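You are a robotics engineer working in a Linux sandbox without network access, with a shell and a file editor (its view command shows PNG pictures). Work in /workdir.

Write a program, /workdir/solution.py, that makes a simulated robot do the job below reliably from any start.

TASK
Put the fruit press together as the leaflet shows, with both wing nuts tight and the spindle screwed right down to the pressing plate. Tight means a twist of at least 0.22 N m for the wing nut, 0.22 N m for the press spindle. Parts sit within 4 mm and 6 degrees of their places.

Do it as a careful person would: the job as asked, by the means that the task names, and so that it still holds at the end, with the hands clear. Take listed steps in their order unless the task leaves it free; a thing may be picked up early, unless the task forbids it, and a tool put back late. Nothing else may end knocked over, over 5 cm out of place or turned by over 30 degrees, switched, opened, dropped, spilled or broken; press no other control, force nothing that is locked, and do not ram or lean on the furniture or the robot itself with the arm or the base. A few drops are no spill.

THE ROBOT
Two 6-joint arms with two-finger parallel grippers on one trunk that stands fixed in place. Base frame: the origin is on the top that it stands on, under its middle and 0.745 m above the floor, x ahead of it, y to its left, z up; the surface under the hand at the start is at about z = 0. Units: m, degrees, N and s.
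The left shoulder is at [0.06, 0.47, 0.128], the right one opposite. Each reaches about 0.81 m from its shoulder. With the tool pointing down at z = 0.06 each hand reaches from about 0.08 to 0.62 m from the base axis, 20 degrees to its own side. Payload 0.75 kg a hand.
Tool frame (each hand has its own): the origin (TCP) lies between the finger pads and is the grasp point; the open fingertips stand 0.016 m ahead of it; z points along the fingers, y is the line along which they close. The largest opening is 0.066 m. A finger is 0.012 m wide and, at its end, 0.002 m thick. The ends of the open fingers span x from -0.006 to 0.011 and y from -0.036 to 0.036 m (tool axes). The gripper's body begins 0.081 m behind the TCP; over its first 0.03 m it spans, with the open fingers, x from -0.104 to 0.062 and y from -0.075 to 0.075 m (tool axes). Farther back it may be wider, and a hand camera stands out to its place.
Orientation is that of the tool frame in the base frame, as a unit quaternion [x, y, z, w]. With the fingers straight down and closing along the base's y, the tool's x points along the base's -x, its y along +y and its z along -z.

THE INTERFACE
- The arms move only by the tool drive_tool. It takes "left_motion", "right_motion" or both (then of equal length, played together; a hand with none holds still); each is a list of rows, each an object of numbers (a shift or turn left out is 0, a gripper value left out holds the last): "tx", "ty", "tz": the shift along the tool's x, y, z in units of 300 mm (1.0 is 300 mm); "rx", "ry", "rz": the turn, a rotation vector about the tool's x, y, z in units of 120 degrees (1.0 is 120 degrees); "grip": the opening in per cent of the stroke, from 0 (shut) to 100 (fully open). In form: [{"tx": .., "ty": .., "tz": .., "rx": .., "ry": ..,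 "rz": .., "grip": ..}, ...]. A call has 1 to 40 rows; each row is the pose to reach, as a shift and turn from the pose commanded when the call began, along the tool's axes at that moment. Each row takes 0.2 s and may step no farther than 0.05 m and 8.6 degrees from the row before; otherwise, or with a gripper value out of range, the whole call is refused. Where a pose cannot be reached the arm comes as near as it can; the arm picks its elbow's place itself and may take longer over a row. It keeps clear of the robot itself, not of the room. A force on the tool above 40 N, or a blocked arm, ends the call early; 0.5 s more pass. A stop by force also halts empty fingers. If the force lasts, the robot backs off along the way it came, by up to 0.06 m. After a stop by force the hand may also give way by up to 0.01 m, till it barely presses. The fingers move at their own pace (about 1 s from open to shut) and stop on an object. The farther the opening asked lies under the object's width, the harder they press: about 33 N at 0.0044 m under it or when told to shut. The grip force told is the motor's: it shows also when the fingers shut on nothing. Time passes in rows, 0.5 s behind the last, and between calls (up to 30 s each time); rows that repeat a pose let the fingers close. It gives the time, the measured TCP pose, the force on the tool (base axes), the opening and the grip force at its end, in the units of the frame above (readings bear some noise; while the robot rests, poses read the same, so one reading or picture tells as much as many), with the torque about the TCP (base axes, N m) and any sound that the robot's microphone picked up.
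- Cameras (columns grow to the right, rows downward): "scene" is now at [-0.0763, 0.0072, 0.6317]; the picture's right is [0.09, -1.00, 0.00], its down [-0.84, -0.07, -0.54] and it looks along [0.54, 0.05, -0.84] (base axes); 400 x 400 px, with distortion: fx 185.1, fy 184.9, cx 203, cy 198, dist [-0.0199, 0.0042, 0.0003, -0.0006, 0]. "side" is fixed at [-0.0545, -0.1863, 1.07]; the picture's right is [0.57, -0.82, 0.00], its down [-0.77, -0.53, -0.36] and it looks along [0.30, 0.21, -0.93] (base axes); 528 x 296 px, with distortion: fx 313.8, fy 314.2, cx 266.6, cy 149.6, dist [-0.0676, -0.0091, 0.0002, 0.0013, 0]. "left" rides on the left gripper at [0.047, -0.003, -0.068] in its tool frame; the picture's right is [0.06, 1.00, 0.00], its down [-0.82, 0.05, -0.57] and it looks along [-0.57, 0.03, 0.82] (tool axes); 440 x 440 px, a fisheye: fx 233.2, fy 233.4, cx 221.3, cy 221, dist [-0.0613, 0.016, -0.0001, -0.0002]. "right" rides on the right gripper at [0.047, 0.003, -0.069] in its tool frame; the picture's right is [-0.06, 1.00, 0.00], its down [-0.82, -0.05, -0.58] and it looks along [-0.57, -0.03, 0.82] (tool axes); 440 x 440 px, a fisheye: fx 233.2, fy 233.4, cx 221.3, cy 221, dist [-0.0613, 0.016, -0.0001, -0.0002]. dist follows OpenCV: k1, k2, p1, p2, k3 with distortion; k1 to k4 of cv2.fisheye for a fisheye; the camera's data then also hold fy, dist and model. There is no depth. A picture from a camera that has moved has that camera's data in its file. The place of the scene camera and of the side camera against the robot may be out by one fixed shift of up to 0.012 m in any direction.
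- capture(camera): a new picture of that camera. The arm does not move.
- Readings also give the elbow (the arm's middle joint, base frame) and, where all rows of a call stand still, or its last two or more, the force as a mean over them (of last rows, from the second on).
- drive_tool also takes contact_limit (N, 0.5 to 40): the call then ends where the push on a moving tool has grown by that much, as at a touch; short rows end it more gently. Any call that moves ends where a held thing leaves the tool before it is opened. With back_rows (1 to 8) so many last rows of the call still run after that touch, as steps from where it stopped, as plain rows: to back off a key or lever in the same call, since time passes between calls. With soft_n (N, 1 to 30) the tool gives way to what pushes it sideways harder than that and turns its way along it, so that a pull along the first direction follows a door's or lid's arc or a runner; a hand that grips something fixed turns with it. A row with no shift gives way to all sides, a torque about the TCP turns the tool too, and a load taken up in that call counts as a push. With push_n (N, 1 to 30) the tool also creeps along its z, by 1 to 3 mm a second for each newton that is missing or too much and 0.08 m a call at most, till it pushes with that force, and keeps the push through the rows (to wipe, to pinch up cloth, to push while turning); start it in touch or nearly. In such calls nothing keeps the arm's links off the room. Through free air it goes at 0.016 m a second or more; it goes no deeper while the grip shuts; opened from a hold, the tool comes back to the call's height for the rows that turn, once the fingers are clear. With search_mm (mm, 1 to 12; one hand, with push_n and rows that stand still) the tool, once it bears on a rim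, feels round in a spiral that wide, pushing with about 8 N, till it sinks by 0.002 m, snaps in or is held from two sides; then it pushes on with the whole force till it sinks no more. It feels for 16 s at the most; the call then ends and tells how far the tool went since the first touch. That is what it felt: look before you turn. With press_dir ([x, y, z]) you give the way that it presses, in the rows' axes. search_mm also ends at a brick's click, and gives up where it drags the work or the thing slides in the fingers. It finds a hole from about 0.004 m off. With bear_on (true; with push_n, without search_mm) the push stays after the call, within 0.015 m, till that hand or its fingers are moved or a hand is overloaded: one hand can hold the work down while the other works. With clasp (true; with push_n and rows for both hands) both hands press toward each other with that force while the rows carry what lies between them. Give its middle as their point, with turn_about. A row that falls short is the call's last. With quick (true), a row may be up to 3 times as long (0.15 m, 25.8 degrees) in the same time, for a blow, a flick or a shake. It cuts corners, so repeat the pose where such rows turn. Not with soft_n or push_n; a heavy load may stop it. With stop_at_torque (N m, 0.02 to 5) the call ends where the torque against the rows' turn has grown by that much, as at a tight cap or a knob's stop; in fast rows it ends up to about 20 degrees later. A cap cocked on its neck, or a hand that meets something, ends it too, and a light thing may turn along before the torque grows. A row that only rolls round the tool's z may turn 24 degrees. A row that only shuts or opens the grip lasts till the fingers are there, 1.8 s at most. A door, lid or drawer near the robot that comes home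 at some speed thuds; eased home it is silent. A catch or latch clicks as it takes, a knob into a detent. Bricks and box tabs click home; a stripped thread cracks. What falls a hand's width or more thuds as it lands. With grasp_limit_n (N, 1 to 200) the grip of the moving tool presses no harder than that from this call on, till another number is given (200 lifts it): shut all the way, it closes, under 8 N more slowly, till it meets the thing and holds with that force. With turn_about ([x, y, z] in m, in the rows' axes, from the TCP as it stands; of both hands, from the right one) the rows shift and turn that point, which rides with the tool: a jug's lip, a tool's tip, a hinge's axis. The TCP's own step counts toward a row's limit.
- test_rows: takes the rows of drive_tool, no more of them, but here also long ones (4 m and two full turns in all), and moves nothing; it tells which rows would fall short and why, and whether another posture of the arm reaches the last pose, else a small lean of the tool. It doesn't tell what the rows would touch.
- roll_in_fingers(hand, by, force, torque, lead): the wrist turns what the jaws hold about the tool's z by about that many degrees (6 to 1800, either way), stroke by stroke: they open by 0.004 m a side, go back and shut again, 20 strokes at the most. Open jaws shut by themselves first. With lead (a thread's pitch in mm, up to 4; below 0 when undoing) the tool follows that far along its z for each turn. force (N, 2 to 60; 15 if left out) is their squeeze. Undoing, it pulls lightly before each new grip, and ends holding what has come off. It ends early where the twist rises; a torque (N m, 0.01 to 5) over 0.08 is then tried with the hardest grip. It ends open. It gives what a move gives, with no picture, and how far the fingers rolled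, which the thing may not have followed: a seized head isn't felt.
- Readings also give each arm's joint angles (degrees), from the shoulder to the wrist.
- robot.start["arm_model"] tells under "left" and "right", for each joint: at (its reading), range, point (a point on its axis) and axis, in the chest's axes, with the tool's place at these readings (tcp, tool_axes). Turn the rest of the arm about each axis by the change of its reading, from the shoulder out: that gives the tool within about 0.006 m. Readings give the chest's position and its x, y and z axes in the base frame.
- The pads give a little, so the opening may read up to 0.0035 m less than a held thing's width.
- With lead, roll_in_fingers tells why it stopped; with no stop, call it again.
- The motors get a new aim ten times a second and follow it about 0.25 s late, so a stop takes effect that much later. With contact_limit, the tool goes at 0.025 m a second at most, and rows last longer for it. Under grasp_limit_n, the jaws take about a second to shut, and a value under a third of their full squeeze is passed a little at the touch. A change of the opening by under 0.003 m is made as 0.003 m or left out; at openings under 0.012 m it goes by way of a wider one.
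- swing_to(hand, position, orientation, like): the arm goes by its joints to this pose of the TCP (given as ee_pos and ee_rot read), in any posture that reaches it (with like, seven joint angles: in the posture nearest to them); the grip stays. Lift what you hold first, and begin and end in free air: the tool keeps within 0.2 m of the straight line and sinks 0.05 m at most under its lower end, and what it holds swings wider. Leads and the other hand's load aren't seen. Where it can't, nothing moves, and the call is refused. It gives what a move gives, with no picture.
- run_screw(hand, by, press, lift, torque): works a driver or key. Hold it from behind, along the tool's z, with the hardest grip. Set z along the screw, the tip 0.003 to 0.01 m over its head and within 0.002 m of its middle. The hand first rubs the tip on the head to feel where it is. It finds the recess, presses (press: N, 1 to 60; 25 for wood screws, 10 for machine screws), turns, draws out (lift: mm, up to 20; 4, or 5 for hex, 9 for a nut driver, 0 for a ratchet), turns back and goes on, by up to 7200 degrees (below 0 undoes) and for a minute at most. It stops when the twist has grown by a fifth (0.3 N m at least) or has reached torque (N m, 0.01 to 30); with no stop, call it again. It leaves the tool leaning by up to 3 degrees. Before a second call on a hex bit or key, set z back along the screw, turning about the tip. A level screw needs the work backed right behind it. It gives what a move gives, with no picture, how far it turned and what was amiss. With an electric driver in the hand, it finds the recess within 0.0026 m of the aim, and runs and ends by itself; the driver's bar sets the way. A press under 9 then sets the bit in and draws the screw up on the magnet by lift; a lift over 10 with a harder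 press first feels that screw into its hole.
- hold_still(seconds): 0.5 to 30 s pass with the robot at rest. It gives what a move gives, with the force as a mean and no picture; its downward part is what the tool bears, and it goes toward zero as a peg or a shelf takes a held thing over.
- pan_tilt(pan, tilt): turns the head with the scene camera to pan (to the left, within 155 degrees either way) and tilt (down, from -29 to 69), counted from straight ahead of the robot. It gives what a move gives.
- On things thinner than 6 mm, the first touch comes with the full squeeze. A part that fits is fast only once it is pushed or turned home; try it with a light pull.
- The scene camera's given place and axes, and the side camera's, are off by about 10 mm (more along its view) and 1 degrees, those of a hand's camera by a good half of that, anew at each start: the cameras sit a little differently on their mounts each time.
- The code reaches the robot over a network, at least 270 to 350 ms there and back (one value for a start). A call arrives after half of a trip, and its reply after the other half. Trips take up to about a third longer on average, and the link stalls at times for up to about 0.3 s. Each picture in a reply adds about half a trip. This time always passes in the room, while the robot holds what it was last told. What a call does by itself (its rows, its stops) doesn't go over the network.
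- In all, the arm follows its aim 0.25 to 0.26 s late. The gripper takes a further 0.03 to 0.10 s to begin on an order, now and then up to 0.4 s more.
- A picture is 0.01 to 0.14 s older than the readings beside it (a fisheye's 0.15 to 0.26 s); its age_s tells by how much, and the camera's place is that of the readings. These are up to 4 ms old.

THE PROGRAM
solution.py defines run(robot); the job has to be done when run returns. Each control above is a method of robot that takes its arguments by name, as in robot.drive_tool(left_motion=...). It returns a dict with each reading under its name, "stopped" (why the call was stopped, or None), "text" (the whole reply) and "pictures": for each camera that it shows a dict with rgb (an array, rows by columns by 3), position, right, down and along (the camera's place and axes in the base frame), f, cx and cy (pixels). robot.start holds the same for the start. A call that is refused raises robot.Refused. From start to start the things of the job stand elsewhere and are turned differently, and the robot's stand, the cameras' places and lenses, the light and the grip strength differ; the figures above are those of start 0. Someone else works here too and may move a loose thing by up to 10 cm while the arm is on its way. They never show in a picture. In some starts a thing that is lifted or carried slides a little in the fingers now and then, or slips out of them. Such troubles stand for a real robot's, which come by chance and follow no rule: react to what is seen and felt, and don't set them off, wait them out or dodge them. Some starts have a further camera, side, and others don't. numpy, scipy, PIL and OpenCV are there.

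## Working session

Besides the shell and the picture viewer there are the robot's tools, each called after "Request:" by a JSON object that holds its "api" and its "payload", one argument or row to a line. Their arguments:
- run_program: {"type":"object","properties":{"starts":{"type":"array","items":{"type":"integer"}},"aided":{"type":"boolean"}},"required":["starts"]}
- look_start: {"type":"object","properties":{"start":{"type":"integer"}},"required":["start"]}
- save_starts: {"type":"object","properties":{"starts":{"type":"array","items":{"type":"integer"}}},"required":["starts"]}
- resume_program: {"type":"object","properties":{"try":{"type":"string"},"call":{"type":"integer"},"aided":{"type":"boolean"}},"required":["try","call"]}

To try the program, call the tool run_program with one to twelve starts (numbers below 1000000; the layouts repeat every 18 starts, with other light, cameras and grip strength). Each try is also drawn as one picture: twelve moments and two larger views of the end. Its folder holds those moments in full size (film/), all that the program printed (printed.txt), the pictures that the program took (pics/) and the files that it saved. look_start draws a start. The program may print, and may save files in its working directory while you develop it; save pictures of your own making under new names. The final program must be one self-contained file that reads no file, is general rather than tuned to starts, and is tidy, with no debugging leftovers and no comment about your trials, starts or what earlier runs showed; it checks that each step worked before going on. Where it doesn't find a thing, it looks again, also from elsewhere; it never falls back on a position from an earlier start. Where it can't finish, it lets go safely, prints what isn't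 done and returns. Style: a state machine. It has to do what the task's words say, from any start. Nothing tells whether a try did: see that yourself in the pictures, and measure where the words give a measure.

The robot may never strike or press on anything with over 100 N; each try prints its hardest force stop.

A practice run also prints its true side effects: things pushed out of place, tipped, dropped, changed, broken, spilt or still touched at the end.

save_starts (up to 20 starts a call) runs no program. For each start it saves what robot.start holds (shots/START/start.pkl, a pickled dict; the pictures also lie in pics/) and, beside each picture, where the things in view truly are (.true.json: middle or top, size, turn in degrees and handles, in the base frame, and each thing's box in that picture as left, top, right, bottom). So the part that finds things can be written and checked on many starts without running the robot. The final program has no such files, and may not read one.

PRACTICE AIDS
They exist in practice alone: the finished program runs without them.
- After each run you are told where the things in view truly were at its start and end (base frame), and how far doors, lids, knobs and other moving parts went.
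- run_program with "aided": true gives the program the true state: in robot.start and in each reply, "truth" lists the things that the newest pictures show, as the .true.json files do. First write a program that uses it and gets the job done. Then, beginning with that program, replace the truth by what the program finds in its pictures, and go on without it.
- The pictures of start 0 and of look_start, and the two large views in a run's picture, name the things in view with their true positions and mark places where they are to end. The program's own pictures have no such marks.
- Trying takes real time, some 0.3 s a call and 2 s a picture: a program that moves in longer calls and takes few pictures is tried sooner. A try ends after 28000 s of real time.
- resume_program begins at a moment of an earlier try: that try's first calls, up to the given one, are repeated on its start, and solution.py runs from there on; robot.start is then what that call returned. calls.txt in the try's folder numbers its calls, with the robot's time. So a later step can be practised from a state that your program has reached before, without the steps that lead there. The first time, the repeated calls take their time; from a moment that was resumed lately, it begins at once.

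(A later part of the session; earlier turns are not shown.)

```bash
cd /workdir; cat src/a_geometry.py src/b_parts.py src/c_vision.py
```

```text
import copy
from collections import namedtuple
from contextlib import suppress

import cv2
import numpy as np
from scipy.spatial.transform import Rotation

# ------------------------------------------------------------------ geometry
# Poses are 4 x 4 matrices; lengths are in metres and angles in degrees.

MM = 0.001
X, Y, Z = np.eye(3)
norm, inv = np.linalg.norm, np.linalg.inv


def unit(v):
    return np.asarray(v, float) / norm(v)


def pose(R=np.eye(3), p=(0, 0, 0)):
    T = np.eye(4)
    T[:3, :3], T[:3, 3] = R, p
    return T


def shift(p):
    return pose(p=p)


def turn(axis, deg=1.0):
    return pose(Rotation.from_rotvec(np.radians(deg) * np.asarray(axis, float)).as_matrix())


def nudge(v):
    """A small motion from millimetres and degrees."""
    return shift(v[:3] * MM) @ turn(v[3:6])


def apply(T, P):
    return np.asarray(P, float) @ T[:3, :3].T + T[:3, 3]


def rotvec(T):
    return np.degrees(Rotation.from_matrix(T[:3, :3]).as_rotvec())


def gap(A, B):
    """Distance and angle between two poses."""
    return norm(A[:3, 3] - B[:3, 3]), norm(rotvec(inv(A) @ B))


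def blend(A, B, s):
    return pose((A @ turn(rotvec(inv(A) @ B), s))[:3, :3], A[:3, 3] + s * (B[:3, 3] - A[:3, 3]))


def about(p, T):
    """The motion T carried out about the point p."""
    return shift(p) @ T @ shift(-np.asarray(p))


def up(dz):
    return shift([0, 0, dz])


def heading(v):
    return np.degrees(np.arctan2(v[1], v[0]))


def angle(a, b):
    return np.degrees(np.arctan2(norm(np.cross(a, b)), np.dot(a, b)))


def wrap(deg, period=360):
    return (deg + period / 2) % period - period / 2


def placed(x, y, yaw=0.0, z=0.0):
    return shift([x, y, z]) @ turn(Z, yaw)


def level(T):
    """The pose T with its z axis set upright."""
    return placed(T[0, 3], T[1, 3], heading(T[:3, 0]), T[2, 3])


def circle(r, n=12):
    a = np.arange(n) * 2 * np.pi / n
    return r * np.c_[np.cos(a), np.sin(a)]


def rect(a, b):
    return np.array([[a, b], [-a, b], [-a, -b], [a, -b]]) / 2


def loft(rings):
    """A solid from (outline, height) rings that run outward, up and inward again."""
    return np.array([np.c_[outline, np.full(len(outline), z)] for outline, z in rings])


def lathe(profile, n=32):
    return loft([(circle(r, n), z) for r, z in profile])


def prism(outline, z0, z1):
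    outline = np.array(outline, float)
    middle = outline * 0 + outline.mean(0)
    return loft([(middle, z0), (outline, z0), (outline, z1), (middle, z1)])


def rod(r, z0, z1, n=24):
    return prism(circle(r, n), z0, z1)


def bore(r, z0, z1):
    """The two rims of a hole through another solid."""
    return lathe([(r, z0), (r + 1, z0 + 0.5), (r + 1, z1 - 0.5), (r, z1)], 20)


def pick(fields, keep):
    return {name: values[keep] for name, values in fields.items()}


class Shape:
    """A part's outline and faces, from (finish, solid) pairs in millimetres."""

    def __init__(self, solids):
        self.solids, edges, faces = solids, [], []
        for finish, grid in solids:
            a = grid * MM
            b, d = np.roll(a, -1, 1), np.roll(a, -1, 0)
            c = np.roll(b, -1, 0)
            n = np.cross(c - a, d - b)
            n /= norm(n, axis=-1, keepdims=True) + 1e-15
            for p, q, m in ((a, b, np.roll(n, 1, 0)), (d, a, np.roll(n, 1, 1))):
                edges.append([v.reshape(-1, 3) for v in (p, q, n, m)] + [np.full(n.size // 3, finish)])
            faces += [np.stack(corners, -2).reshape(-1, 3, 3) for corners in ((a, b, c), (a, c, d))]
        A, B, N1, N2, finish = map(np.concatenate, zip(*edges))
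        convex = np.sum(np.cross(N1, N2) * (B - A), 1) > 1e-9
        self.all = dict(A=A, B=B, N1=N1, N2=N2, finish=finish, index=np.arange(len(A)))
        self.lines = pick(self.all, convex)
        faces = np.concatenate(faces)
        normals = np.cross(faces[:, 1] - faces[:, 0], faces[:, 2] - faces[:, 0])
        real = norm(normals, axis=1) > 1e-12
        self.faces, self.normals = faces[real], normals[real]

    def depth(self, eye, P):
        """The share of the way from the eye to each point at which a face is first met."""
        faces = self.faces - eye
        height = np.sum(self.normals * faces[:, 0], 1)
        front = height < 0
        faces, height, normals, rays = faces[front], height[front], self.normals[front], P - eye
        hit = np.ones((len(rays), len(faces)), bool)
        for k in range(3):
            hit &= rays @ np.cross(faces[:, k], faces[:, (k + 1) % 3]).T <= 0
        i, j = np.nonzero(hit)
        share = np.full(len(rays), np.inf)
        np.minimum.at(share, i, height[j] / np.minimum(np.sum(rays[i] * normals[j], 1), -1e-20))
        return share

    def edges(self, eye, spacing):
        """Points on the edges that the eye sees, about `spacing` radians apart."""
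        E = dict(self.lines)
        E['front1'], E['front2'] = (np.sum((eye - E['A']) * E[n], 1) > 0 for n in ('N1', 'N2'))
        E['rim'] = E['front1'] != E['front2']
        E = pick(E, E['rim'] | (E['front1'] & (np.sum(E['N1'] * E['N2'], 1) < 0.6)))
        sight = eye - E['A']
        steps = norm(np.cross(E['B'] - E['A'], sight), axis=1) / np.sum(sight ** 2, 1) / spacing
        total = np.r_[0, np.cumsum(steps)]
        marks = np.arange(0.5, total[-1])
        k = np.searchsorted(total, marks) - 1
        E = pick(E, k)
        E['t'] = ((marks - total[k]) / steps[k])[:, None]
        E['P'] = E['A'] + E['t'] * (E['B'] - E['A'])
        E['D'] = (E['B'] - E['A']) / norm(E['B'] - E['A'], axis=1, keepdims=True)
        E['out'] = E['N1'] + E['N2']
        E = pick(E, self.depth(eye, E['P'] + 0.1 * MM * E['out']) > 0.998)
        E['free'] = E['rim'] & np.isinf(self.depth(eye, E['P'] + 0.5 * MM * E['out']))
        return E

# --------------------------------------------------------------------- parts
# Sizes in millimetres. Each part's origin is under its middle as it stands in the finished press.

SOCKET_RING, SOCKET_FLOOR, SOCKET_TOP = 60.5, 26.5, 43.0
POST, POST_TOP, STUD_TOP = 105.0, 150.0, 173.0
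STAVE_LENGTH, PLATE_HEIGHT, BEAM_HEIGHT, BLOCK_HEIGHT = 95.0, 112.5, 12.0, 34.5
HOOP_SEAT, PLATE_FLOOR = 110.5, 26.0
SLOTS = [shift([x * MM, 0, 0.012]) for x in range(-100, 101, 40)]


def base_solids():
    outer, inner = rect(17.9, 30.7), rect(10.7, 24.1)
    socket = loft([(outer, 21), (outer, SOCKET_TOP), (inner, SOCKET_TOP), (inner, 21)]) + [SOCKET_RING, 0, 0]
    solids = [('dish', lathe([(0, 13), (84.5, 13), (90, 40.2), (85.7, 40.2), (81, 22), (0, 22)], 60)),
              ('dish', apply(turn(Y, -90), rod(6.9, 84, 110, 12)) + [0, 0, 18.5])]
    solids += [('dish', apply(turn(Z, 30 * k), socket)) for k in range(12)]
    for y in (POST, -POST):
        solids += [('steel', rod(7.4, 21, POST_TOP, 16) + [0, y, 0]), ('steel', rod(4.1, POST_TOP - 1, STUD_TOP, 16) + [0, y, 0]),
                   ('dish', prism(rect(27.8, 35), 13, 22.5) + [0, y - 4 * np.sign(y), 0])]
    return solids


def nut_solids():
    wing = apply(turn(X, 90), prism([(8.5, 2.6), (18.9, 8.2), (20.9, 21.4), (13.1, 22.2), (7.6, 12.3)], -1.4, 1.4))
    return [('brass', rod(9, 0, 12.1, 20)), ('hole', bore(4.3, 0, 12.1)), ('brass', wing), ('brass', apply(turn(Z, 180), wing))]


def spindle_solids():
    handle = lathe([(0, -31.5), (5.9, -31.5), (7.4, -30), (7.4, 30), (5.9, 31.5), (0, 31.5)], 16)
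    return [('red', apply(turn(Y, 90), handle) + [0, 0, 76]), ('steel', rod(10.9, 66, 85, 20)),
            ('steel', lathe([(0, 0), (3.9, 0), (5.4, 2), (5.4, 67), (0, 67)], 16))]


def rack_solids():
    outer, inner = rect(36.2, 22), rect(28.8, 14)
    collar = loft([(outer, 11), (outer, 28), (inner, 28), (inner, 11)])
    return [('wood', prism(rect(249.5, 59.5), 0, 12))] + [('wood', collar + [x, 0, 0]) for x in range(-100, 101, 40)]


SHAPES = {
    'base': Shape(base_solids()),
    'rack': Shape(rack_solids()),
    'stave': Shape([('pale', prism(rect(23.6, 10.6), 0, STAVE_LENGTH))]),
    'hoop': Shape([('steel', lathe([(69.5, 1), (71.3, 1), (71.3, 14), (55.2, 14), (55.2, 13.5), (69.5, 13.5)], 60))]),
    'plate': Shape([('wood', rod(50.8, 0, 13.5, 40)), ('steel', lathe([(0, 13), (24, 13), (24, 15), (11, 23), (0, 23)], 24)),
                    ('steel', rod(11, 20, 112)), ('steel', rod(14.1, 111.5, PLATE_HEIGHT))]),
    'beam': Shape([('green', prism(rect(237, 29.4), 0, BEAM_HEIGHT))] +
                  [('hole', bore(r, 0, BEAM_HEIGHT) + [x, 0, 0]) for x, r in ((0, 6.4), (POST, 4.5), (-POST, 4.5))]),
    'nut': Shape(nut_solids()),
    'spindle': Shape(spindle_solids()),
    'block': Shape([('wood', prism(rect(59.3, 59.3), 0, BLOCK_HEIGHT)), ('hole', bore(7, 5, BLOCK_HEIGHT))]),
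}


def row(xs, *ys):
    return [(x, y) for x in xs for y in ys]


# How things look on the table: (colour, weight, height, points); a negative weight marks where the colour ends.
PROBES = {
    'base': [('green', 3, 40, circle(80, 24)), ('green', 1, 22, circle(25, 6)), ('green', -2, 38, circle(102, 10)[[0, 1, 2, 3, 4, 6, 7, 8, 9]]),
             ('green', 0.7, 20, [(-102, 0)] + row((-11, 11), -108, 108))],
    'rack': [('wood', 2, 12, row(range(-115, 116, 23), -23, 23)), ('wood', -2, 4, row(range(-115, 116, 46), -42, 42) + row((-136, 136), -20, 0, 20)),
             ('pale', 1, 100, row(range(-100, 101, 40), 0))],
    'hoop': [('steel', 2, 14, circle(63, 16)), ('steel', -1, 14, circle(44, 10)), ('steel', -1, 14, circle(83, 16))],
    'plate': [('steel', 1, 18, circle(16, 6)), ('wood', 2, 13, circle(39, 12)), ('wood', -1, 6, circle(64, 12)), ('steel', 0.5, 112, circle(6, 3))],
    'beam': [('green', 2, 12, row(range(-112, 113, 16), 0)), ('green', -1.5, 8, row(range(-105, 106, 30), -26, 26)), ('green', -0.5, 8, row((-130, 130), 0))],
    'block': [('wood', 2, 34, row((-22, 0, 22), -22, 22) + row((-22, 22), 0)), ('wood', -2, 17, circle(54, 12))],
    'pot': [('clay', 1, 25, circle(18, 6)), ('clay', 1, 70, circle(28, 8)), ('clay', -0.7, 20, circle(70, 12))],
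    'leaflet': [('steel', 2, 10, row((6,), *range(-200, 201, 40))), ('steel', -2, 0, row((-12,), *range(-200, 201, 40)))] +
               [('steel', weight, z, row((0.58 * z,), -y, y)) for z in (30, 90, 150) for weight, y in ((0.4, 206), (-0.4, 238))],
    'nut': [('brass', 2, 10, circle(5, 4)), ('brass', -1, 10, circle(32, 8))],
    'spindle': [('red', 2, 11, row((-25, -17, 17, 25), 38)), ('red', -1, 11, row((-44, 0, 44), 38) + row((-22, 22), 20, 56)),
                ('steel', 1, 9, row((0,), -30, -15, 0, 15, 38))],
}

# -------------------------------------------------------------------- vision

# Colour directions that are higher on a finish than on the table, which is scaled to (1, 1, 1).
CUES = {'green': (-1, 1, 0), 'dish': (-1, 1, 0), 'brass': (0.5, 0.5, -1), 'red': (1, -1, 0)}
# Corners of the finger on the +y side at zero opening: near tip, far tip, ridge, pad root, near root.
FINGER = np.array([(9.2, 0.1, 16.4), (-0.7, -0.1, 15.2), (20.5, 28, -43), (-26.2, 6.9, -55), (19.3, 6.1, -40)]) * MM
EDGE_WORTH = 8  # the most that one straight edge counts, in points, so that short edges are not outvoted


def finger(side, opening):
    return (FINGER + [0, opening / 2, 0]) * [1, side, 1]


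def sample(image, uv):
    uv = np.asarray(uv, np.float32)
    flat = uv.reshape(-1, 2)
    padded = np.resize(flat, (len(flat) // 1024 + 1, 1024, 2))
    values = cv2.remap(image, padded, None, cv2.INTER_LINEAR)
    return values.reshape((-1,) + image.shape[2:])[:len(flat)].reshape(uv.shape[:-1] + image.shape[2:])


def ramp(value, low, high):
    return np.clip((value - low) / (high - low), 0, 1)


class View:
    """A picture with its camera's pose, its colours taken relative to the table's."""

    def __init__(self, picture, T=None):
        axes = np.c_[picture['right'], picture['down'], picture['along']]
        self.T = pose(Rotation.from_matrix(axes).as_matrix(), picture['position']) if T is None else T
        self.focal = np.array([picture['f'], picture.get('fy', picture['f'])])
        self.centre = np.array([picture['cx'], picture['cy']], float)
        self.k = np.array(picture.get('dist', np.zeros(5)), float)
        self.fisheye = picture.get('model') == 'fisheye'
        self.rgb = cv2.GaussianBlur(picture['rgb'].astype(np.float32), (0, 0), 0.6)
        v, u = np.indices(self.rgb.shape[:2])
        self.valid = np.float32(np.hypot(u - self.centre[0], v - self.centre[1]) < (230 if self.fisheye else 1e4))
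        self.valid[[0, -1]] = self.valid[:, [0, -1]] = 0
        self.balance()

    def balance(self):
        grid = np.stack(np.meshgrid(np.arange(0.05, 0.56, 0.006), np.arange(-0.5, 0.5, 0.006), [0]), -1).reshape(-1, 3)
        uv = self.see(grid)
        weight = sample(self.valid, uv) / np.sum((grid - self.T[:3, 3]) ** 2, 1)
        logs = np.log(sample(self.rgb, uv) + 3)
        tone = np.c_[logs[:, 0] - logs[:, 1], logs[:, 1] - logs[:, 2], logs[:, 1]]
        weight *= (tone[:, 0] > 0.05) & (tone[:, 1] > 0.14) & (tone[:, 2] > 3.4)
        order = np.argsort(tone, 0)
        middle = np.argmax(np.cumsum(weight[order], 0) >= weight.sum() / 2, 0)
        a, b, light = tone[order[middle, range(3)], range(3)] if weight.any() else (0.23, 0.32, 4.6)
        self.img = np.float32((self.rgb + 3) / np.exp([light + a, light, light - b]))
        logs = np.log(cv2.GaussianBlur(self.img, (0, 0), 0.6) + 0.02)
        self.red, self.yellow, self.light = logs[..., 0] - logs[..., 1], logs[..., 1] - logs[..., 2], logs[..., 1]

    def hide_fingers(self, mount, opening):
        t = np.linspace(0, 1, 12)[:, None]
        for side in (1, -1):
            near, far, ridge, root, _ = apply(inv(mount), finger(side, opening))
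            top, inner = self.project(near + 0.85 * t * (ridge - near)), self.project(far + t * (root - far))
            outer = self.centre[0] + 400 * side
            outline = np.int32(np.r_[top[::-1], inner, [[inner[-1, 0], 500], [outer, 500], [outer, top[-1, 1] - 25]]])
            cv2.fillPoly(self.valid, [outline], 0)
            cv2.polylines(self.valid, [outline], True, 0, 3)
        self.balance()

    def hide(self, P):
        """Leave out the part of the picture that these points span."""
        cv2.fillConvexPoly(self.valid, cv2.convexHull(np.int32(np.round(self.see(P)))), 0)

    def without(self, hulls):
        view = copy.copy(self)
        view.valid = self.valid.copy()
        for P in hulls:
            view.hide(P)
        return view

    def project(self, P):
        """Pixels of points in the camera's frame."""
        k = self.k
        if self.fisheye:
            r = np.hypot(P[..., 0], P[..., 1]) + 1e-12
            t = np.minimum(np.arctan2(r, P[..., 2]), 1.5)
            t = t * (1 + t ** 2 * (k[0] + t ** 2 * (k[1] + t ** 2 * (k[2] + t ** 2 * k[3]))))
            return P[..., :2] * (t / r)[..., None] * self.focal + self.centre
        x, y = (np.clip(P[..., i] / np.maximum(P[..., 2], 1e-6), -1.6, 1.6) for i in (0, 1))
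        r2 = x * x + y * y
        g = 1 + r2 * (k[0] + r2 * (k[1] + r2 * k[4])) + 2 * k[2] * y + 2 * k[3] * x
        return np.stack([x * g + k[3] * r2, y * g + k[2] * r2], -1) * self.focal + self.centre

    def see(self, P):
        return self.project(apply(inv(self.T), P))

    def across(self, T, E):
        """Pixels and outward pixel normals of the edge points E at the pose T in the camera's frame."""
        uv = self.project(apply(T, E['P']))
        along, out = (self.project(apply(T, E['P'] + 1e-5 * E[name])) - uv for name in ('D', 'out'))
        normal = along[:, ::-1] * [1, -1] / (norm(along, axis=1, keepdims=True) + 1e-12)
        return uv, normal * np.where(np.sum(normal * out, 1) < 0, -1, 1)[:, None]

    def steps(self, uv, normal, cue, reach):
        """Offsets and strengths of the colour steps along each normal, and which points are in view."""
        s = np.arange(-reach - 1.25, reach + 1.3, 0.5)
        line = uv[:, None] + s[:, None] * normal[:, None]
        side = (normal[:, ::-1] * [1, -1])[:, None]
        colour = sum(sample(self.img, line + k * side) for k in (-1, 0, 1)) / 3
        valid = sample(self.valid, line) > 0.99
        valid = valid[:, :-3] & valid[:, 3:]
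        drop = (colour[:, :-3] - colour[:, 3:])
        step = np.where(cue.any(1)[:, None], np.einsum('nsc,nc->ns', drop, cue), norm(drop, axis=2) / 1.73)
        a, b, c = step[:, :-2], step[:, 1:-1], step[:, 2:]
        peak = (b > a) & (b >= c) & (b > 0) & valid[:, :-2] & valid[:, 2:]
        offset = s[1:-4] + 0.75 + np.clip(0.25 * (a - c) / np.minimum(a - 2 * b + c, -1e-6), -0.5, 0.5)
        contrast = (b / ((colour[:, 1:-4] + colour[:, 4:-1]).mean(2) / 2 + 0.22)) ** 2
        strength = np.where(peak, contrast / (contrast + 0.07 ** 2), 0)
        best = np.argsort(-strength, 1)[:, :5]
        return np.take_along_axis(offset, best, 1), np.take_along_axis(strength, best, 1), valid[:, valid.shape[1] // 2]


def outline(shape, view, T, others=(), spacing=0.014):
    """The edge points of a shape at T in the camera's frame, each with its colour cue and weight."""
    E = shape.edges(inv(T)[:3, 3], spacing)
    for other, U in others:
        U = inv(U) @ view.T
        E = pick(E, other.depth(U[:3, 3], apply(U @ T, E['P'])) > 0.995)
    E['cue'], E['w'] = np.zeros((len(E['P']), 3)), np.where(E['rim'], 1.0, 0.5)
    for finish, cue in CUES.items():
        E['cue'][(E['finish'] == finish) & E['free']] = cue
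    inside = (E['finish'] == 'dish') & ~E['free']
    top1, top2 = E['N1'][:, 2] > 0.9, E['N2'][:, 2] > 0.9
    E['cue'][inside], E['w'][inside] = Y, 0.5 * (top1 | top2)[inside]
    E['out'][inside] = np.where(top1[:, None], E['N2'], E['N1'])[inside]
    E['w'] *= np.minimum(1, EDGE_WORTH / np.bincount(E['index'])[E['index']])
    return pick(E, E['w'] > 0)


def nearest_step(offset, strength, expected, width, floor):
    w = strength * np.exp(-0.5 * ((offset - expected[:, None]) / width) ** 2)
    total = w.sum(1)
    return (w * offset).sum(1) / (total + 1e-12), total / (total + floor)


def scout(J, offset, strength, weight, sigma):
    """The parameters that meet the most edges, sought by sampling over their whole spread."""
    rng, bins = np.random.default_rng(0), np.arange(-40, 40.1, 0.5)
    centres, spread = np.zeros((1, len(sigma))), 1.3 * np.asarray(sigma, float)
    for width, kept in ((1.8, 60), (1.3, 15), (0.9, 1)):
        table = (strength[..., None] * np.exp(-0.5 * ((offset[..., None] - bins) / width) ** 2)).max(1) * weight[:, None]
        x = np.r_[centres, np.repeat(centres, 1800 // len(centres), 0) + spread * rng.normal(size=(1800, len(sigma)))]
        met = table[np.arange(len(J)), np.clip(np.int32(2 * x @ J.T + 80.5), 0, 160)].sum(1) / weight.sum()
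        centres, spread = x[np.argsort(0.004 * np.sum((x / sigma) ** 2, 1) - met)[:kept]], spread * 0.35
    return centres[0]


def adjust(terms, sigma, reaches, wide=False):
    """Find the parameters x (zero mean, spread sigma) that lay model edges on the pictures' edges.

    A term is (view, pose in the camera's frame as a function of x, edges as a function of that pose).
    Returns x and, for each term, the share of its edges that is met and their number."""
    x = np.zeros(len(sigma))
    prior = np.diag(np.asarray(sigma, float) ** -2)
    for reach in reaches:
        rows, start = [], x
        for k, (view, where, edges) in enumerate(terms):
            T = where(x)
            E = edges(T)
            uv, normal = view.across(T, E)
            moved = [where(x + 1e-3 * e) for e in np.eye(len(x))]
            J = np.stack([np.sum((view.project(apply(U, E['P'])) - uv) * normal, 1) / 1e-3 for U in moved], 1)
            rows.append((J, *view.steps(uv, normal, E['cue'], reach), E['w'], np.full(len(uv), k)))
        J, offset, strength, seen, weight, term = map(np.concatenate, zip(*rows))
        if wide:
            x, wide = scout(J, offset, strength, weight * seen + 1e-9, sigma), False
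            continue
        for width in (0.4 * reach,) * 4 + (0.28 * reach,) * 4:
            expected = J @ (x - start)
            found, trust = nearest_step(offset, strength, expected, width, 0.08)
            Jw = J.T * trust * weight / (1 + 0.4 * reach) ** 2
            x = x + np.linalg.solve(Jw @ J + prior, Jw @ (found - expected) - prior @ x)
    met = nearest_step(offset, strength, J @ (x - start), 0.8, 0.3)[1]
    count = np.bincount(term, weight * seen, len(terms))
    return x, np.bincount(term, weight * met * seen, len(terms)) / np.maximum(count, 1), count


def fit(view, shape, T, sigma, reaches=(16, 3, 2), others=(), pivot=None, spacing=0.014):
    """Refine a shape's pose; sigma is its spread in mm and degrees, in the frame `pivot`.

    Returns the pose, the share of its edge points that the picture meets, and their number."""
    pivot = shift(T[:3, 3]) if pivot is None else pivot
    moved = lambda x: pivot @ nudge(x) @ inv(pivot) @ T
    term = view, lambda x: inv(view.T) @ moved(x), lambda U: outline(shape, view, U, others, spacing)
    x, score, count = adjust([term], sigma, reaches, reaches[0] > 10)
    return moved(x), score[0], count[0]


def fit_mount(picture, mount, opening):
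    """The hand camera's pose in the tool's frame, from the open fingers' edges."""
    rows = []
    for side in (1, -1):
        corner = finger(side, opening)
        for a, b, span, n, out, cue, w in ((0, 2, (0.03, 0.85), 40, (1, 0.3, 0.5), -1, 1), (0, 1, (0.15, 0.85), 10, (0, -1, 1), -1, 1.5),
                                           (1, 3, (0.03, 0.9), 50, (-0.3, -1, 0), -1, 1), (0, 4, (0.1, 0.9), 30, (1, -1, 0), 0, 0.5)):
            line = corner[b] - corner[a]
            rows += [(corner[a] + t * line, unit(line), np.multiply(out, [1, side, 1]), [cue / 3] * 3, w) for t in np.linspace(*span, n)]
    E = dict(zip(('P', 'D', 'out', 'cue', 'w'), map(np.array, zip(*rows))))
    term = View(picture), lambda x: inv(mount @ nudge(x)), lambda T: E
    x, score, _ = adjust([term], [5, 5, 5, 0.5, 0.5, 0.5], (36, 22, 12, 6, 3, 2))
    return mount @ nudge(x), score[0]


def colour_map(view, colour):
    """How well each pixel matches a colour, from 0 to 1."""
    red, yellow, light = view.red, view.yellow, view.light
    if colour == 'green':
        return ramp(-red, 0.15, 0.3) * ramp(yellow - red, -0.05, 0.05)
    if colour == 'wood':
        return ramp(red, 0.02, 0.08) * ramp(-light, 0.1, 0.3) * ramp(-red, -0.32, -0.22)
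    if colour == 'pale':
        return ramp(light, -0.1, 0.2) * ramp(yellow, -0.06, 0.0)
    if colour == 'steel':
        return ramp(-red - yellow, 0.05, 0.18) * ramp(red, -0.35, -0.25) * ramp(light, -0.6, -0.3)
    if colour == 'brass':
        return ramp(yellow, 0.08, 0.3) * ramp(red, -0.05, 0.03) * ramp(light, -1.1, -0.7)
    if colour == 'clay':
        return ramp(red, 0.12, 0.22)
    return ramp(red, 0.15, 0.45)


def search(view, kind, centre, span, step, yaws=(0,), count=1, apart=0.03, keep=None):
    """The best places for a kind of thing around a centre: a list of (score, pose on the table)."""
    pad = int(max(norm(probe[3], axis=1).max() for probe in PROBES[kind]) * MM / step) + 2
    xs, ys = (c + step * np.arange(-int(s / step) - pad, int(s / step) + pad + 1) for c, s in zip(centre, span))
    grid = np.stack(np.meshgrid(xs, ys, [0.0], indexing='ij'), -1)[:, :, 0]
    layers = [(sample((2 * colour_map(view, colour) - 1) * view.valid, view.see(grid + z * MM * Z)), weight / len(points), np.array(points) * MM)
              for colour, weight, z, points in PROBES[kind]]
    grid = grid[pad:-pad, pad:-pad]
    scores = np.zeros((len(yaws),) + grid.shape[:2], np.float32)
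    for score, yaw in zip(scores, yaws):
        for layer, weight, points in layers:
            for i, j in np.int32(np.round(points @ turn(Z, yaw)[:2, :2].T / step)) + pad:
                score += weight * layer[i:i + grid.shape[0], j:j + grid.shape[1]]
    best, found = scores.max(0) / sum(abs(probe[1]) for probe in PROBES[kind]), []
    if keep is not None:
        best[~keep(grid)] = -1
    for _ in range(count):
        i, j = np.unravel_index(best.argmax(), best.shape)
        found.append((float(best[i, j]), placed(*grid[i, j, :2], yaws[scores[:, i, j].argmax()])))
        best[norm(grid - grid[i, j], axis=2) < apart] = -1
    return found


def match(view, shape, poses, reach=0.015):
    """Of these poses, each free to slide a little on the table, the one whose silhouette covers the shape's colours best."""
    solids = [(finish, grid.reshape(-1, 3) * MM) for finish, grid in shape.solids if finish != 'hole']
    middle = apply(poses[0], np.concatenate([P for _, P in solids]).mean(0))
    pixels = (view.see(middle + MM * np.array([X, Y])) - view.see(middle)).T / MM
    outlines = [[view.see(apply(T, P)) for _, P in solids] for T in poses]
    spread, slide = np.concatenate(sum(outlines, [])), int(min(reach * norm(pixels, 2), 40)) + 1
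    corner = np.floor(spread.min(0)) - 4
    size = np.int32(np.minimum(spread.max(0) - corner + 5, 400))
    window = np.stack(np.meshgrid(*(c - slide + np.arange(n + 2 * slide) for c, n in zip(corner, size))), -1)
    maps = {finish: sample((2 * colour_map(view, finish) - 1) * view.valid, window) for finish, _ in solids}
    best = -1, None
    for T, outline in zip(poses, outlines):
        masks = {finish: np.zeros(size[::-1], np.float32) for finish in maps}
        for (finish, _), uv in zip(solids, outline):
            for other, mask in masks.items():
                cv2.fillConvexPoly(mask, cv2.convexHull(np.int32(8 * (uv - corner))), float(other == finish), shift=3)
        templates = {finish: 2 * mask - cv2.dilate(mask, np.ones((5, 5))) for finish, mask in masks.items()}
        scores = sum(cv2.matchTemplate(maps[finish], template, cv2.TM_CCORR) for finish, template in templates.items())
        _, score, _, at = cv2.minMaxLoc(scores / (sum(abs(template).sum() for template in templates.values()) + 1))
        if score > best[0]:
            best = score, shift([*np.linalg.solve(pixels, np.array(at) - slide), 0]) @ T
    return best
```

```bash
cd /workdir; cat src/d_kin.py src/e_arm.py src/f_world.py src/g_survey.py
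```

```text
# ---------------------------------------------------------------------- arms

UPPER_ARM, UPPER_ARM_SET, FOREARM, HAND = 0.30587, 11.23, 0.300, 0.1997
TOOL_AXES = np.array([[0, 0, 1.0], [0, 1, 0], [-1, 0, 0]])
LIMITS = np.array([[-150, -95, 14, -88, 12, -174], [150, 67, 170, 88, 123, 174]], float)
MOUNTS = {'left': shift([0.0467, -0.0029, -0.0671]) @ turn([-28.06, -26.44, 83.61]),
          'right': shift([0.0470, 0.0028, -0.0690]) @ turn([-26.89, -28.52, 90.23])}


class Setback(Exception):
    """A step did not work out and has to be tried anew."""


def easy(q):
    """Whether each row of joint angles is a posture that the arm takes with ease."""
    return np.all((q > LIMITS[0]) & (q < LIMITS[1]), -1)


def spin(axis, deg):
    c, s = np.cos(np.radians(deg)), np.sin(np.radians(deg))
    i, j = (axis + 1) % 3, (axis + 2) % 3
    R = np.zeros(np.shape(deg) + (3, 3))
    R[..., axis, axis], R[..., i, i], R[..., j, j], R[..., j, i], R[..., i, j] = 1, c, c, s, -s
    return R


class Chain:
    """The kinematics of one arm; the left one mirrors the right."""

    def __init__(self, hand):
        self.sign = -1 if hand == 'left' else 1
        self.shoulder = np.array([0.06, -0.47 * self.sign, 0.128])

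    def links(self, q):
        """Elbow, wrist and tool pose for one or many rows of joint angles."""
        q = np.moveaxis(np.asarray(q, float), -1, 0)
        R = spin(2, self.sign * q[0])
        elbow = self.shoulder + UPPER_ARM * (R @ spin(1, q[1] + UPPER_ARM_SET))[..., 2]
        R = R @ spin(1, q[1] + q[2] - 90)
        wrist = elbow + FOREARM * R[..., 0]
        R = R @ spin(0, self.sign * q[3]) @ spin(1, q[4]) @ spin(0, self.sign * q[5])
        T = np.zeros(q.shape[1:] + (4, 4))
        T[..., :3, :3], T[..., :3, 3], T[..., 3, 3] = R @ TOOL_AXES, wrist + HAND * R[..., 0], 1
        return elbow, wrist, T

    def tool(self, q):
        return self.links(q)[2]

    def joints(self, T):
        """Joint angles for one or many tool poses; not numbers beyond the arm's length."""
        atan = lambda y, x: np.degrees(np.arctan2(y, x))
        acos = lambda c: np.degrees(np.arccos(np.where(abs(c) <= 1 + 1e-9, np.clip(c, -1, 1), np.nan)))
        x, y, z = np.moveaxis(T[..., :3, 3] - HAND * T[..., :3, 2] - self.shoulder, -1, 0)
        d = np.sqrt(x * x + y * y + z * z)
        bend = acos((d * d - UPPER_ARM ** 2 - FOREARM ** 2) / (2 * UPPER_ARM * FOREARM))
        lean = acos(z / d) - acos((UPPER_ARM ** 2 + d * d - FOREARM ** 2) / (2 * UPPER_ARM * d))
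        W = spin(1, 90 - lean - bend) @ spin(2, -atan(y, x)) @ T[..., :3, :3] @ TOOL_AXES.T
        flip = np.where(W[..., 2, 0] > 0, -1, 1)
        roll, twist = atan(flip * W[..., 1, 0], -flip * W[..., 2, 0]), atan(flip * W[..., 0, 1], flip * W[..., 0, 2])
        q = np.stack([atan(y, x), lean - UPPER_ARM_SET, bend + UPPER_ARM_SET, roll, flip * acos(W[..., 0, 0]), twist], -1)
        return q * [self.sign, 1, 1, self.sign, 1, self.sign]

    def slack(self, q):
        """How far each joint sags under the arm's weight, and half the dead band that its friction gives it."""
        elbow, wrist, T = self.links(q + 1e-3 * np.eye(7, 6))
        heights = np.array([elbow[:, 2], wrist[:, 2], T[:, 2, 3] - wrist[:, 2]])
        upper, fore, hand = np.degrees(heights[:, :6] - heights[:, 6:]) / 1e-3
        sag = [0, 0.73, 0, 0, 0, 0] * upper + [0, 2.17, 1.75, 0, 0, 0] * fore + [0, 0.96, 0, 3.25, 1.92, 0] * hand
        return sag, [0.33, 0.13, 0.43, 0.08, 0.09, 0.29] + [0, 1.11, 0, 0, 0, 0] * abs(fore) + [0, 0, 0, 0.8, 0.8, 0] * abs(hand)

    def jacobian(self, q, point=(0, 0, 0)):
        """Metres of a tool point and degrees of turn, in base axes, for each degree of each joint."""
        T = self.tool(q)
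        moved = self.tool(q + 1e-3 * np.eye(6))
        return np.array([np.r_[apply(U, point) - apply(T, point), rotvec(U @ inv(T))] for U in moved]).T / 1e-3


def read_pose(reply, hand):
    return pose(Rotation.from_quat(reply[hand + '_ee_rot']).as_matrix(), reply[hand + '_ee_pos'])


def read_joints(reply, hand, chain):
    """The motors' angles, made finer by the pose that is read beside them."""
    q = np.delete(np.array(reply[hand + '_joint angles'], float), 2)
    T = read_pose(reply, hand)
    miss = np.r_[T[:3, 3] - chain.tool(q)[:3, 3], rotvec(T @ inv(chain.tool(q)))]
    weight = np.array([1 / 6e-5] * 3 + [1 / 0.04] * 3)
    J = chain.jacobian(q) * weight[:, None]
    return q + np.linalg.solve(J.T @ J + np.eye(6) / 0.03 ** 2, J.T @ (miss * weight))


OPEN = 0.066


class Arm:
    """One arm in true joint angles: the motors' readings plus calibrated offsets."""

    def __init__(self, robot, hand):
        self.robot, self.hand, self.chain = robot, hand, Chain(hand)
        self.offset, self.bias = np.zeros(6), np.zeros(6)
        self.mount = self.finger_view = MOUNTS[hand]
        self.held = self.grasp = self.width = None
        start = robot.start
        self.note(robot.swing_to(hand=hand, position=list(start[hand + '_ee_pos']), orientation=list(start[hand + '_ee_rot']),
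                                 like=list(start[hand + '_joint angles'])))
        self.command = read_pose(start, hand)
        self.ordered = self.chain.joints(self.command)

    def note(self, reply):
        self.reply, self.read = reply, read_joints(reply, self.hand, self.chain)
        self.opening = reply[self.hand + '_opening']

    @property
    def q(self):
        return self.read + self.offset

    @property
    def T(self):
        return self.chain.tool(self.q)

    @property
    def twist(self):
        """The torque with which the tool turns something clockwise, seen from above."""
        return self.reply[self.hand + '_ft_torque'][2]

    def send(self, angles, grip=None, **options):
        """Order rows of motor angles. Returns why the robot stopped, or None."""
        for first in range(0, len(angles), 40):
            poses, rows, turned = self.chain.tool(angles[first:first + 40]), [], np.zeros(3)
            for T in poses:
                step = inv(self.command) @ T
                short = rotvec(step)
                turned = min(short, short * (1 - 360 / (norm(short) + 1e-9)), key=lambda v: norm(v - turned))
                rows.append(dict(zip(('tx', 'ty', 'tz', 'rx', 'ry', 'rz'), map(float, np.r_[step[:3, 3] / 0.3, turned / 120]))))
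                if grip is not None:
                    rows[-1]['grip'] = float(np.clip(100 * grip / OPEN, 0, 100))
            self.note(self.robot.drive_tool(**{self.hand + '_motion': rows}, **options))
            if self.reply['stopped']:
                log('STOP', self.reply['stopped'], self.T[:3, 3] / MM, self.opening)  # dev
                self.command, self.ordered = read_pose(self.reply, self.hand), self.read
                return self.reply['stopped']
            self.command = poses[-1]
        self.ordered = angles[-1]
        return None

    def spaced(self, angles):
        """The rows with more put between wherever one would step too far."""
        rows, last = [], self.ordered
        for q in angles:
            distance, turned = gap(self.chain.tool(last), self.chain.tool(q))
            count = int(max(distance / 0.044, turned / 8.0)) + 1
            rows += [last + (q - last) * (k + 1) / count for k in range(count)]
            last = q
        return np.array(rows)

    def follow(self, path, grip=None, free=True, **options):
        """Go through rows of true joint angles, leading each joint by its sag and its dead band.

        A free move that ends where it should also teaches what is left of each joint's error."""
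        if not np.isfinite(path).all():
            raise Setback('out of reach')
        before, last, way, rows = self.read, self.q, np.zeros(6), []
        for q in path:
            moved = abs(q - last) > 0.012
            way, last = np.where(moved, np.sign(q - last), way), np.where(moved, q, last)
            sag, play = self.chain.slack(q)
            rows.append(q - self.offset + self.bias + sag + way * play)
            rows[-1][2] = max(rows[-1][2], UPPER_ARM_SET + 1.5)
        stopped = self.send(self.spaced(rows), grip, **options)
        if stopped and 'stop_at_torque' not in options:
            raise Setback('the %s arm was stopped' % self.hand)
        if free and not stopped and gap(self.T, self.chain.tool(path[-1]))[0] < 0.009:
            lead = self.ordered - self.read - sag
            slid = (way != 0) & (abs(self.read - before) > 0.04)
            shown = np.where(slid, lead - way * play, np.clip(self.bias, lead - play, lead + play))
            self.bias = np.clip(self.bias + np.where(slid, 0.5, 0.7) * (shown - self.bias), -0.7, 0.7)
            REC.append((self.hand, before, np.array(rows), self.read, way, self.reply[self.hand + '_wrist_force'], self.reply[self.hand + '_ft_torque'], self.held and self.held.kind))  # dev
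        return stopped

    def through(self, goals, step=0.035, **options):
        """Move in joint space through the goals, easing out at the last."""
        points = np.array([self.q] + list(goals))
        dense = np.concatenate([np.linspace(a, b, 12, endpoint=False) for a, b in zip(points, points[1:])] + [points[-1:]])
        poses = self.chain.tool(dense)
        effort = [max(d / step, a / 7.2) for d, a in map(gap, poses, poses[1:])]
        clock = np.r_[0, np.cumsum(np.maximum(effort, abs(np.diff(dense, axis=0)).max(1) / 12) + 1e-9)]
        marks = np.r_[np.arange(clock[-1] - 0.6, 0, -1)[::-1], max(clock[-1] - 0.15, 0.85 * clock[-1]), clock[-1]]
        self.follow(np.array([np.interp(marks, clock, joint) for joint in dense.T]).T, **options)

    def straight(self, *goals, spacing=0.01):
        """Joint angles along straight lines from the tool's pose through the goals."""
        poses = [self.T]
        for start, goal in zip([self.T, *goals], goals):
            distance, turned = gap(start, goal)
            count = int(max(distance / spacing, turned / 4)) + 1
            poses += [blend(start, goal, (k + 1) / count) for k in range(count)]
        path = self.chain.joints(np.array(poses))
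        if not np.all(abs(np.diff(path, axis=0)) < 90):
            raise Setback('out of reach')
        return path[1:]

    def line(self, *goals, step=0.015, **options):
        self.through(self.straight(*goals), step, **options)

    def miss(self, T, point=(0, 0, 0)):
        return apply(T, point) - apply(self.T, point)

    def settle(self, T, point=(0, 0, 0), within=0.8 * MM, tries=3):
        """Work the tool to a nearby pose until a point of it is there."""
        for _ in range(tries):
            log('   settle', self.miss(T, point) / MM)  # dev
            if norm(self.miss(T, point)) > 0.009:
                raise Setback('something is in the way')
            if norm(self.miss(T, point) * [1, 1, 0.4]) < within and gap(self.T, T)[1] < 0.7:
                break
            self.line(T, step=0.01)

    def press(self, T, shake=0.0):
        """Aim at a pose that something may be in the way of, circling round it by `shake` at the end."""
        ring = np.r_[circle(shake / 2, 6), circle(shake, 8), [[0, 0]]] if shake else []
        self.follow(self.straight(T, *(shift([x, y, 0]) @ T for x, y in ring), spacing=0.004), free=False)

    def swivel(self, T, axis, degrees, sink=0.0, step=7.2, **options):
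        """From the pose T, turn clockwise round the plumb line through a point, sinking by `sink` on the way."""
        shares = np.linspace(0, 1, int(abs(degrees) / step) + 2)[1:]
        return self.follow(self.chain.joints(np.array([up(-sink * s) @ about(axis, turn(Z, -degrees * s)) @ T for s in shares])), **options)

    def orbit(self, T, point, **options):
        """Turn the tool to the pose T round a point of its own."""
        goal = self.chain.joints(T)
        if not np.isfinite(goal).all():
            raise Setback('out of reach')
        poses = self.chain.tool(np.linspace(self.q, goal, int(abs(goal - self.q).max() / 10) + 2))
        points = poses[:, :3, :3] @ point + poses[:, :3, 3]
        poses[:, :3, 3] += np.linspace(points[0], points[-1], len(poses)) - points
        angles = self.chain.joints(poses[1:])
        self.through(angles[np.isfinite(angles).all(1)], **options)

    def relax(self):
        self.follow([self.q], free=False)

    def grip(self, opening):
        self.send(np.array([self.ordered]), opening)

    def look(self):
        picture = self.robot.capture(camera=self.hand)['pictures'][self.hand]
        view = View(picture, self.T @ self.mount)
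        view.hide_fingers(self.finger_view, self.opening)
        view.dev = keep_shot(self, picture)  # dev
        return view


# --------------------------------------------------------------------- world

# Room that things take: (middle, half sizes, corner radius round z), in millimetres.
BULK = {
    'base': [((0, 0, 21), (0, 0, 22), 90), ((-100, 0, 14), (10, 7, 14), 0), ((0, 0, 12), (14, 119, 12), 0)] +
            [((0, y, top / 2), (0, 0, top / 2), r) for y in (POST, -POST) for top, r in ((POST_TOP, 7.5), (STUD_TOP, 4))],
    'rack': [((0, 0, 6), (125, 30, 6), 0), ((0, 0, 14), (118, 11, 14), 0)],
    'stave': [((0, 0, 47.5), (12, 5.5, 47.5), 0)],
    'hoop': [((x, y, 7), (0, 0, 7), 9) for x, y in circle(63, 28)],
    'plate': [((0, 0, 7), (0, 0, 7), 51), ((0, 0, 56), (0, 0, 56.5), 14)],
    'beam': [((0, 0, 6), (119, 15, 6), 0)],
    'nut': [((0, 0, 6), (0, 0, 6), 9), ((0, 0, 13), (21, 2, 10), 0)],
    'spindle': [((0, 0, 33), (0, 0, 33), 6), ((0, 0, 76), (32, 7.5, 7.5), 0), ((0, 0, 76), (0, 0, 10), 11)],
    'block': [((0, 0, 17), (30, 30, 18), 0)],
    'pot': [((0, 0, 55), (0, 0, 55), 58)],
    'leaflet': [((20, 0, 150), (25, 235, 155), 0)],
    'mast': [((0, 0, 300), (0, 0, 300), 25), ((0, 0, 20), (0, 0, 20), 50)],
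    'shoulder': [((0, 0, 80), (0, 0, 80), 60), ((0, 0, 12), (0, 0, 12), 105)],
}
# Balls that cover the gripper: centre and radius in the tool's frame, and the way that each goes as the fingers open.
FINGER_BALLS = [(1, 1.5, 14.5, 2), (7.5, 1.5, 14.5, 2), (0, 3, 6, 3.5), (8, 3.5, 6, 3.5), (-2, 5, -4, 5), (8, 6, -4, 5), (-4, 7, -16, 7),
                (8, 10, -16, 7), (-8, 9, -30, 8), (10, 15, -30, 8), (-13, 12, -46, 11), (10, 20, -44, 11), (-12, 20, -66, 16), (8, 24, -64, 16)]
BODY_BALLS = [(-3, y, -102, 23) for y in (-54, -27, 0, 27, 54)] + [(-82, 0, -106, 27), (-50, 0, -120, 25), (48, 0, -76, 14), (44, 0, -100, 18),
                                                                    (0, 0, -135, 38), (0, 0, -170, 38), (0, 0, -200, 42)]
GRIPPER = np.array([(x, side * y, z, r, side) for side in (1, -1) for x, y, z, r in FINGER_BALLS] +
                   [(*ball, 0) for ball in BODY_BALLS]) * [MM, MM, MM, MM, 0.5]


class Thing:
    """Something on the table. `seen` tells whether its pose stands on a close look, `sure` whether a second one agreed."""

    def __init__(self, kind, T):
        self.kind, self.T, self.shape = kind, T, SHAPES.get(kind)
        self.seen = self.sure = False
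        self.holder, self.riders = None, []
        self.hulls = []
        for middle, half, radius in BULK[kind]:
            around = (rect(2 * half[0], 2 * half[1])[:, None] + circle(radius)).reshape(-1, 2)
            self.hulls.append((loft([(around, -half[2]), (around, half[2])]).reshape(-1, 3) + middle) * MM)
        self.corners = np.concatenate(self.hulls)

    @property
    def middle(self):
        return apply(self.T, (self.corners.min(0) + self.corners.max(0)) / 2)

    def attach(self, holder):
        if self.holder:
            self.holder.riders.remove(self)
        self.holder = holder
        if holder:
            holder.riders.append(self)

    def family(self):
        """The thing and all that stands on it."""
        return [self] + [thing for rider in self.riders for thing in rider.family()]

    def move(self, T):
        motion = T @ inv(self.T)
        for thing in self.family():
            thing.T = motion @ thing.T

    def laden(self):
        return Shape([(finish, apply(inv(self.T) @ thing.T, grid * MM) / MM) for thing in self.family() for finish, grid in thing.shape.solids])

    def skin(self):
        """Points on the thing's edges, in its own frame."""
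        lines = self.shape.lines
        P = np.concatenate([lines['A'] + t * (lines['B'] - lines['A']) for t in np.linspace(0, 1, 13)])
        return P[np.unique(np.round(P / 0.012), axis=0, return_index=True)[1]]

    def distance(self, P):
        local, best = apply(inv(self.T), P) / MM, np.inf
        for middle, half, radius in BULK[self.kind]:
            d = abs(local - middle) - half
            side = np.hypot(np.maximum(d[..., 0], 0), np.maximum(d[..., 1], 0)) + np.minimum(d[..., :2].max(-1), 0) - radius
            best = np.minimum(best, np.hypot(np.maximum(side, 0), np.maximum(d[..., 2], 0)) + np.minimum(np.maximum(side, d[..., 2]), 0))
        return best * MM


class World:
    """The things on the table, and ways round them."""

    def __init__(self, arms):
        self.things = [Thing('mast', np.eye(4))] + [Thing('shoulder', placed(*arm.chain.shoulder[:2])) for arm in arms]

    def add(self, kind, T):
        self.things.append(Thing(kind, T))
        return self.things[-1]

    def all(self, kind):
        return [thing for thing in self.things if thing.kind == kind]

    def distance(self, P, cap, skip=(), radius=0.0):
        """How far each ball is from the nearest thing, up to a cap."""
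        shape, radius = P.shape[:-1], np.broadcast_to(radius, P.shape[:-1]).ravel()
        P, least = P.reshape(-1, 3), np.full(len(radius), cap)
        for thing in self.things:
            if thing not in skip:
                corners, near = apply(thing.T, thing.corners), np.arange(len(P))
                for k in (1, 2, 0):
                    near = near[abs(P[near, k] - (corners[:, k].min() + corners[:, k].max()) / 2) < np.ptp(corners[:, k]) / 2 + radius[near] + cap]
                if len(near):
                    least[near] = np.minimum(least[near], thing.distance(P[near]) - radius[near])
        return least.reshape(shape)

    def clearance(self, arm, angles, opening, cap, skip=(), load=np.zeros((0, 3))):
        """The least distance from the arm and its load to anything, for each row of joint angles.

        Fingertips may work close to the table, so their height counts fourfold."""
        elbow, wrist, T = arm.chain.links(angles)
        balls = np.r_[GRIPPER, np.c_[load, np.zeros((len(load), 2))]]
        local = balls[:, :3] + np.multiply.outer(opening, balls[:, 4:] * Y)
        share = np.linspace(0.1, 0.9, 9)[:, None]
        forearm = wrist[..., None, :] + share * (elbow - wrist)[..., None, :]
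        P = np.concatenate([local @ np.swapaxes(T[..., :3, :3], -1, -2) + T[..., None, :3, 3], forearm], -2)
        radius = np.r_[balls[:, 3], [0.038] * len(share)]
        height = (P[..., 2] - radius) * np.where((radius > 0) & (radius < 6 * MM), 4, 1)
        return np.minimum(height, self.distance(P, cap, [arm.held, *skip], radius)).min(-1)

    def route(self, arm, goal, opening, margin=0.025):
        """Joint-space waypoints to the goal that keep clear of things."""
        start, rng = arm.q, np.random.default_rng(0)
        load = apply(inv(arm.grasp), arm.held.skin()) if arm.held else np.zeros((0, 3))
        raised = lambda share, lift: start + share * (goal - start) - [0, lift, 0, 0, 0, 0]
        options = [[]] + [[raised(share, lift) for share in shares]
                          for lift in (5, 10, 16, 24, 34) for shares in ((0.5,), (0.1,), (0.9,), (0.25, 0.75), (0, 1))]
        options += [[raised(share, 18) + rng.normal(0, [4, 10, 10, 5, 8, 10]) for share in (0, 1)] for _ in range(80)]
        best = np.inf, None
        for vias in options:
            points = np.array([start] + [np.clip(via, *LIMITS) for via in vias] + [goal])
            path = np.concatenate([np.linspace(a, b, int(abs((b - a) * [1, 1, 1, 0.5, 0.5, 0.3]).max() / 1.5) + 2) for a, b in zip(points, points[1:])])
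            room = self.clearance(arm, path, opening, margin, load=load)
            way = np.r_[0, np.cumsum(norm(np.diff(arm.chain.tool(path)[:, :3, 3], axis=0), axis=1))]
            wanted = np.minimum(margin, np.minimum(room[0] + 0.25 * way, room[-1] + 0.25 * (way[-1] - way))) - 2 * MM
            best = min(best, ((wanted - room).max(), points[1:]), key=lambda pair: pair[0])
            if best[0] <= 0:
                break
        best[0] > 0 and log('   route', len(best[1]), 'short %.1f' % (best[0] / MM))  # dev
        if best[0] > 0.5 * margin:
            raise Setback('no clear way')
        return best[1]


# -------------------------------------------------------------------- survey

# Kinds in the order in which they are sought: how many, the yaws to try, and the least score that counts.
SOUGHT = {'base': (1, range(-45, 46, 3), 0.55), 'rack': (2, range(0, 180, 3), 0.4), 'hoop': (1, [0], 0.6), 'beam': (1, range(0, 180, 3), 0.6),
          'plate': (1, [0], 0.45), 'pot': (6, [0], 0.45), 'leaflet': (1, range(-30, 31, 3), 0.45), 'block': (1, range(0, 90, 10), 0.6),
          'spindle': (1, range(0, 360, 10), 0.45), 'nut': (2, [0], 0.6)}


def survey(view):
    """Everything that one picture of the whole table shows: a list of (kind, pose on the table, score)."""
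    found = []
    for kind, (count, yaws, least) in SOUGHT.items():
        span = (0.48, 0.7) if kind in ('pot', 'leaflet') else (0.32, 0.6)
        for _ in range(count):
            score, T = search(view, kind, (0.28, 0), span, 0.004, yaws)[0]
            if score < least:
                break
            found.append((kind, T @ turn(Y, 30 * (kind == 'leaflet')), score))
            for corners in Thing(kind, T).hulls if kind not in ('spindle', 'leaflet') else ():
                view.hide(apply(T, corners))
            if kind == 'rack':
                view.hide(apply(T, loft([(rect(226, 12), 12), (rect(226, 12), 107)]).reshape(-1, 3) * MM))
    return found


def calibrate(sightings, base):
    """Find both arms' joint offsets and camera mounts from (arm, motor angles, base in the camera's frame).

    Returns the base's pose and the share of the sightings that agree with it."""
    arms = list(dict.fromkeys(arm for arm, _, _ in sightings))
    sigma = np.r_[30, 30, 10, np.tile([1, 1, 1, 2, 2, 2, 0.3, 0.8, 0.8, 0.2, 0.2, 0.2], len(arms))]
    moved = lambda x: base @ placed(x[0] * MM, x[1] * MM, x[2])

    def errors(x):
        rows = []
        for arm, read, seen in sightings:
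            own = x[3:].reshape(-1, 12)[arms.index(arm)]
            E = inv(moved(x) @ up(0.04)) @ arm.chain.tool(read + own[:6]) @ arm.finger_view @ nudge(own[6:]) @ seen @ up(0.04)
            rows.append(np.r_[E[:3, 3] / MM, rotvec(E)] / [0.4, 0.4, 0.6, 0.3, 0.3, 0.3])
        return np.array(rows)

    x = np.zeros(len(sigma))
    for scale in (1000, 30, 10, 5, 4, 4):
        E = errors(x)
        weight = np.repeat(1 / (1 + (norm(E, axis=1) / scale) ** 2), 6)
        J = np.stack([(errors(x + 1e-3 * e) - E).ravel() / 1e-3 for e in np.eye(len(x))], 1)
        x = x - np.linalg.solve(J.T * weight @ J + np.diag(sigma ** -2), J.T @ (weight * E.ravel()) + x / sigma ** 2)
    for arm, own in zip(arms, x[3:].reshape(-1, 12)):
        arm.offset, arm.mount = own[:6], arm.finger_view @ nudge(own[6:])
    log('calibration', x, norm(errors(x), axis=1))  # dev
    return moved(x), np.mean(norm(errors(x), axis=1) < 6)
```

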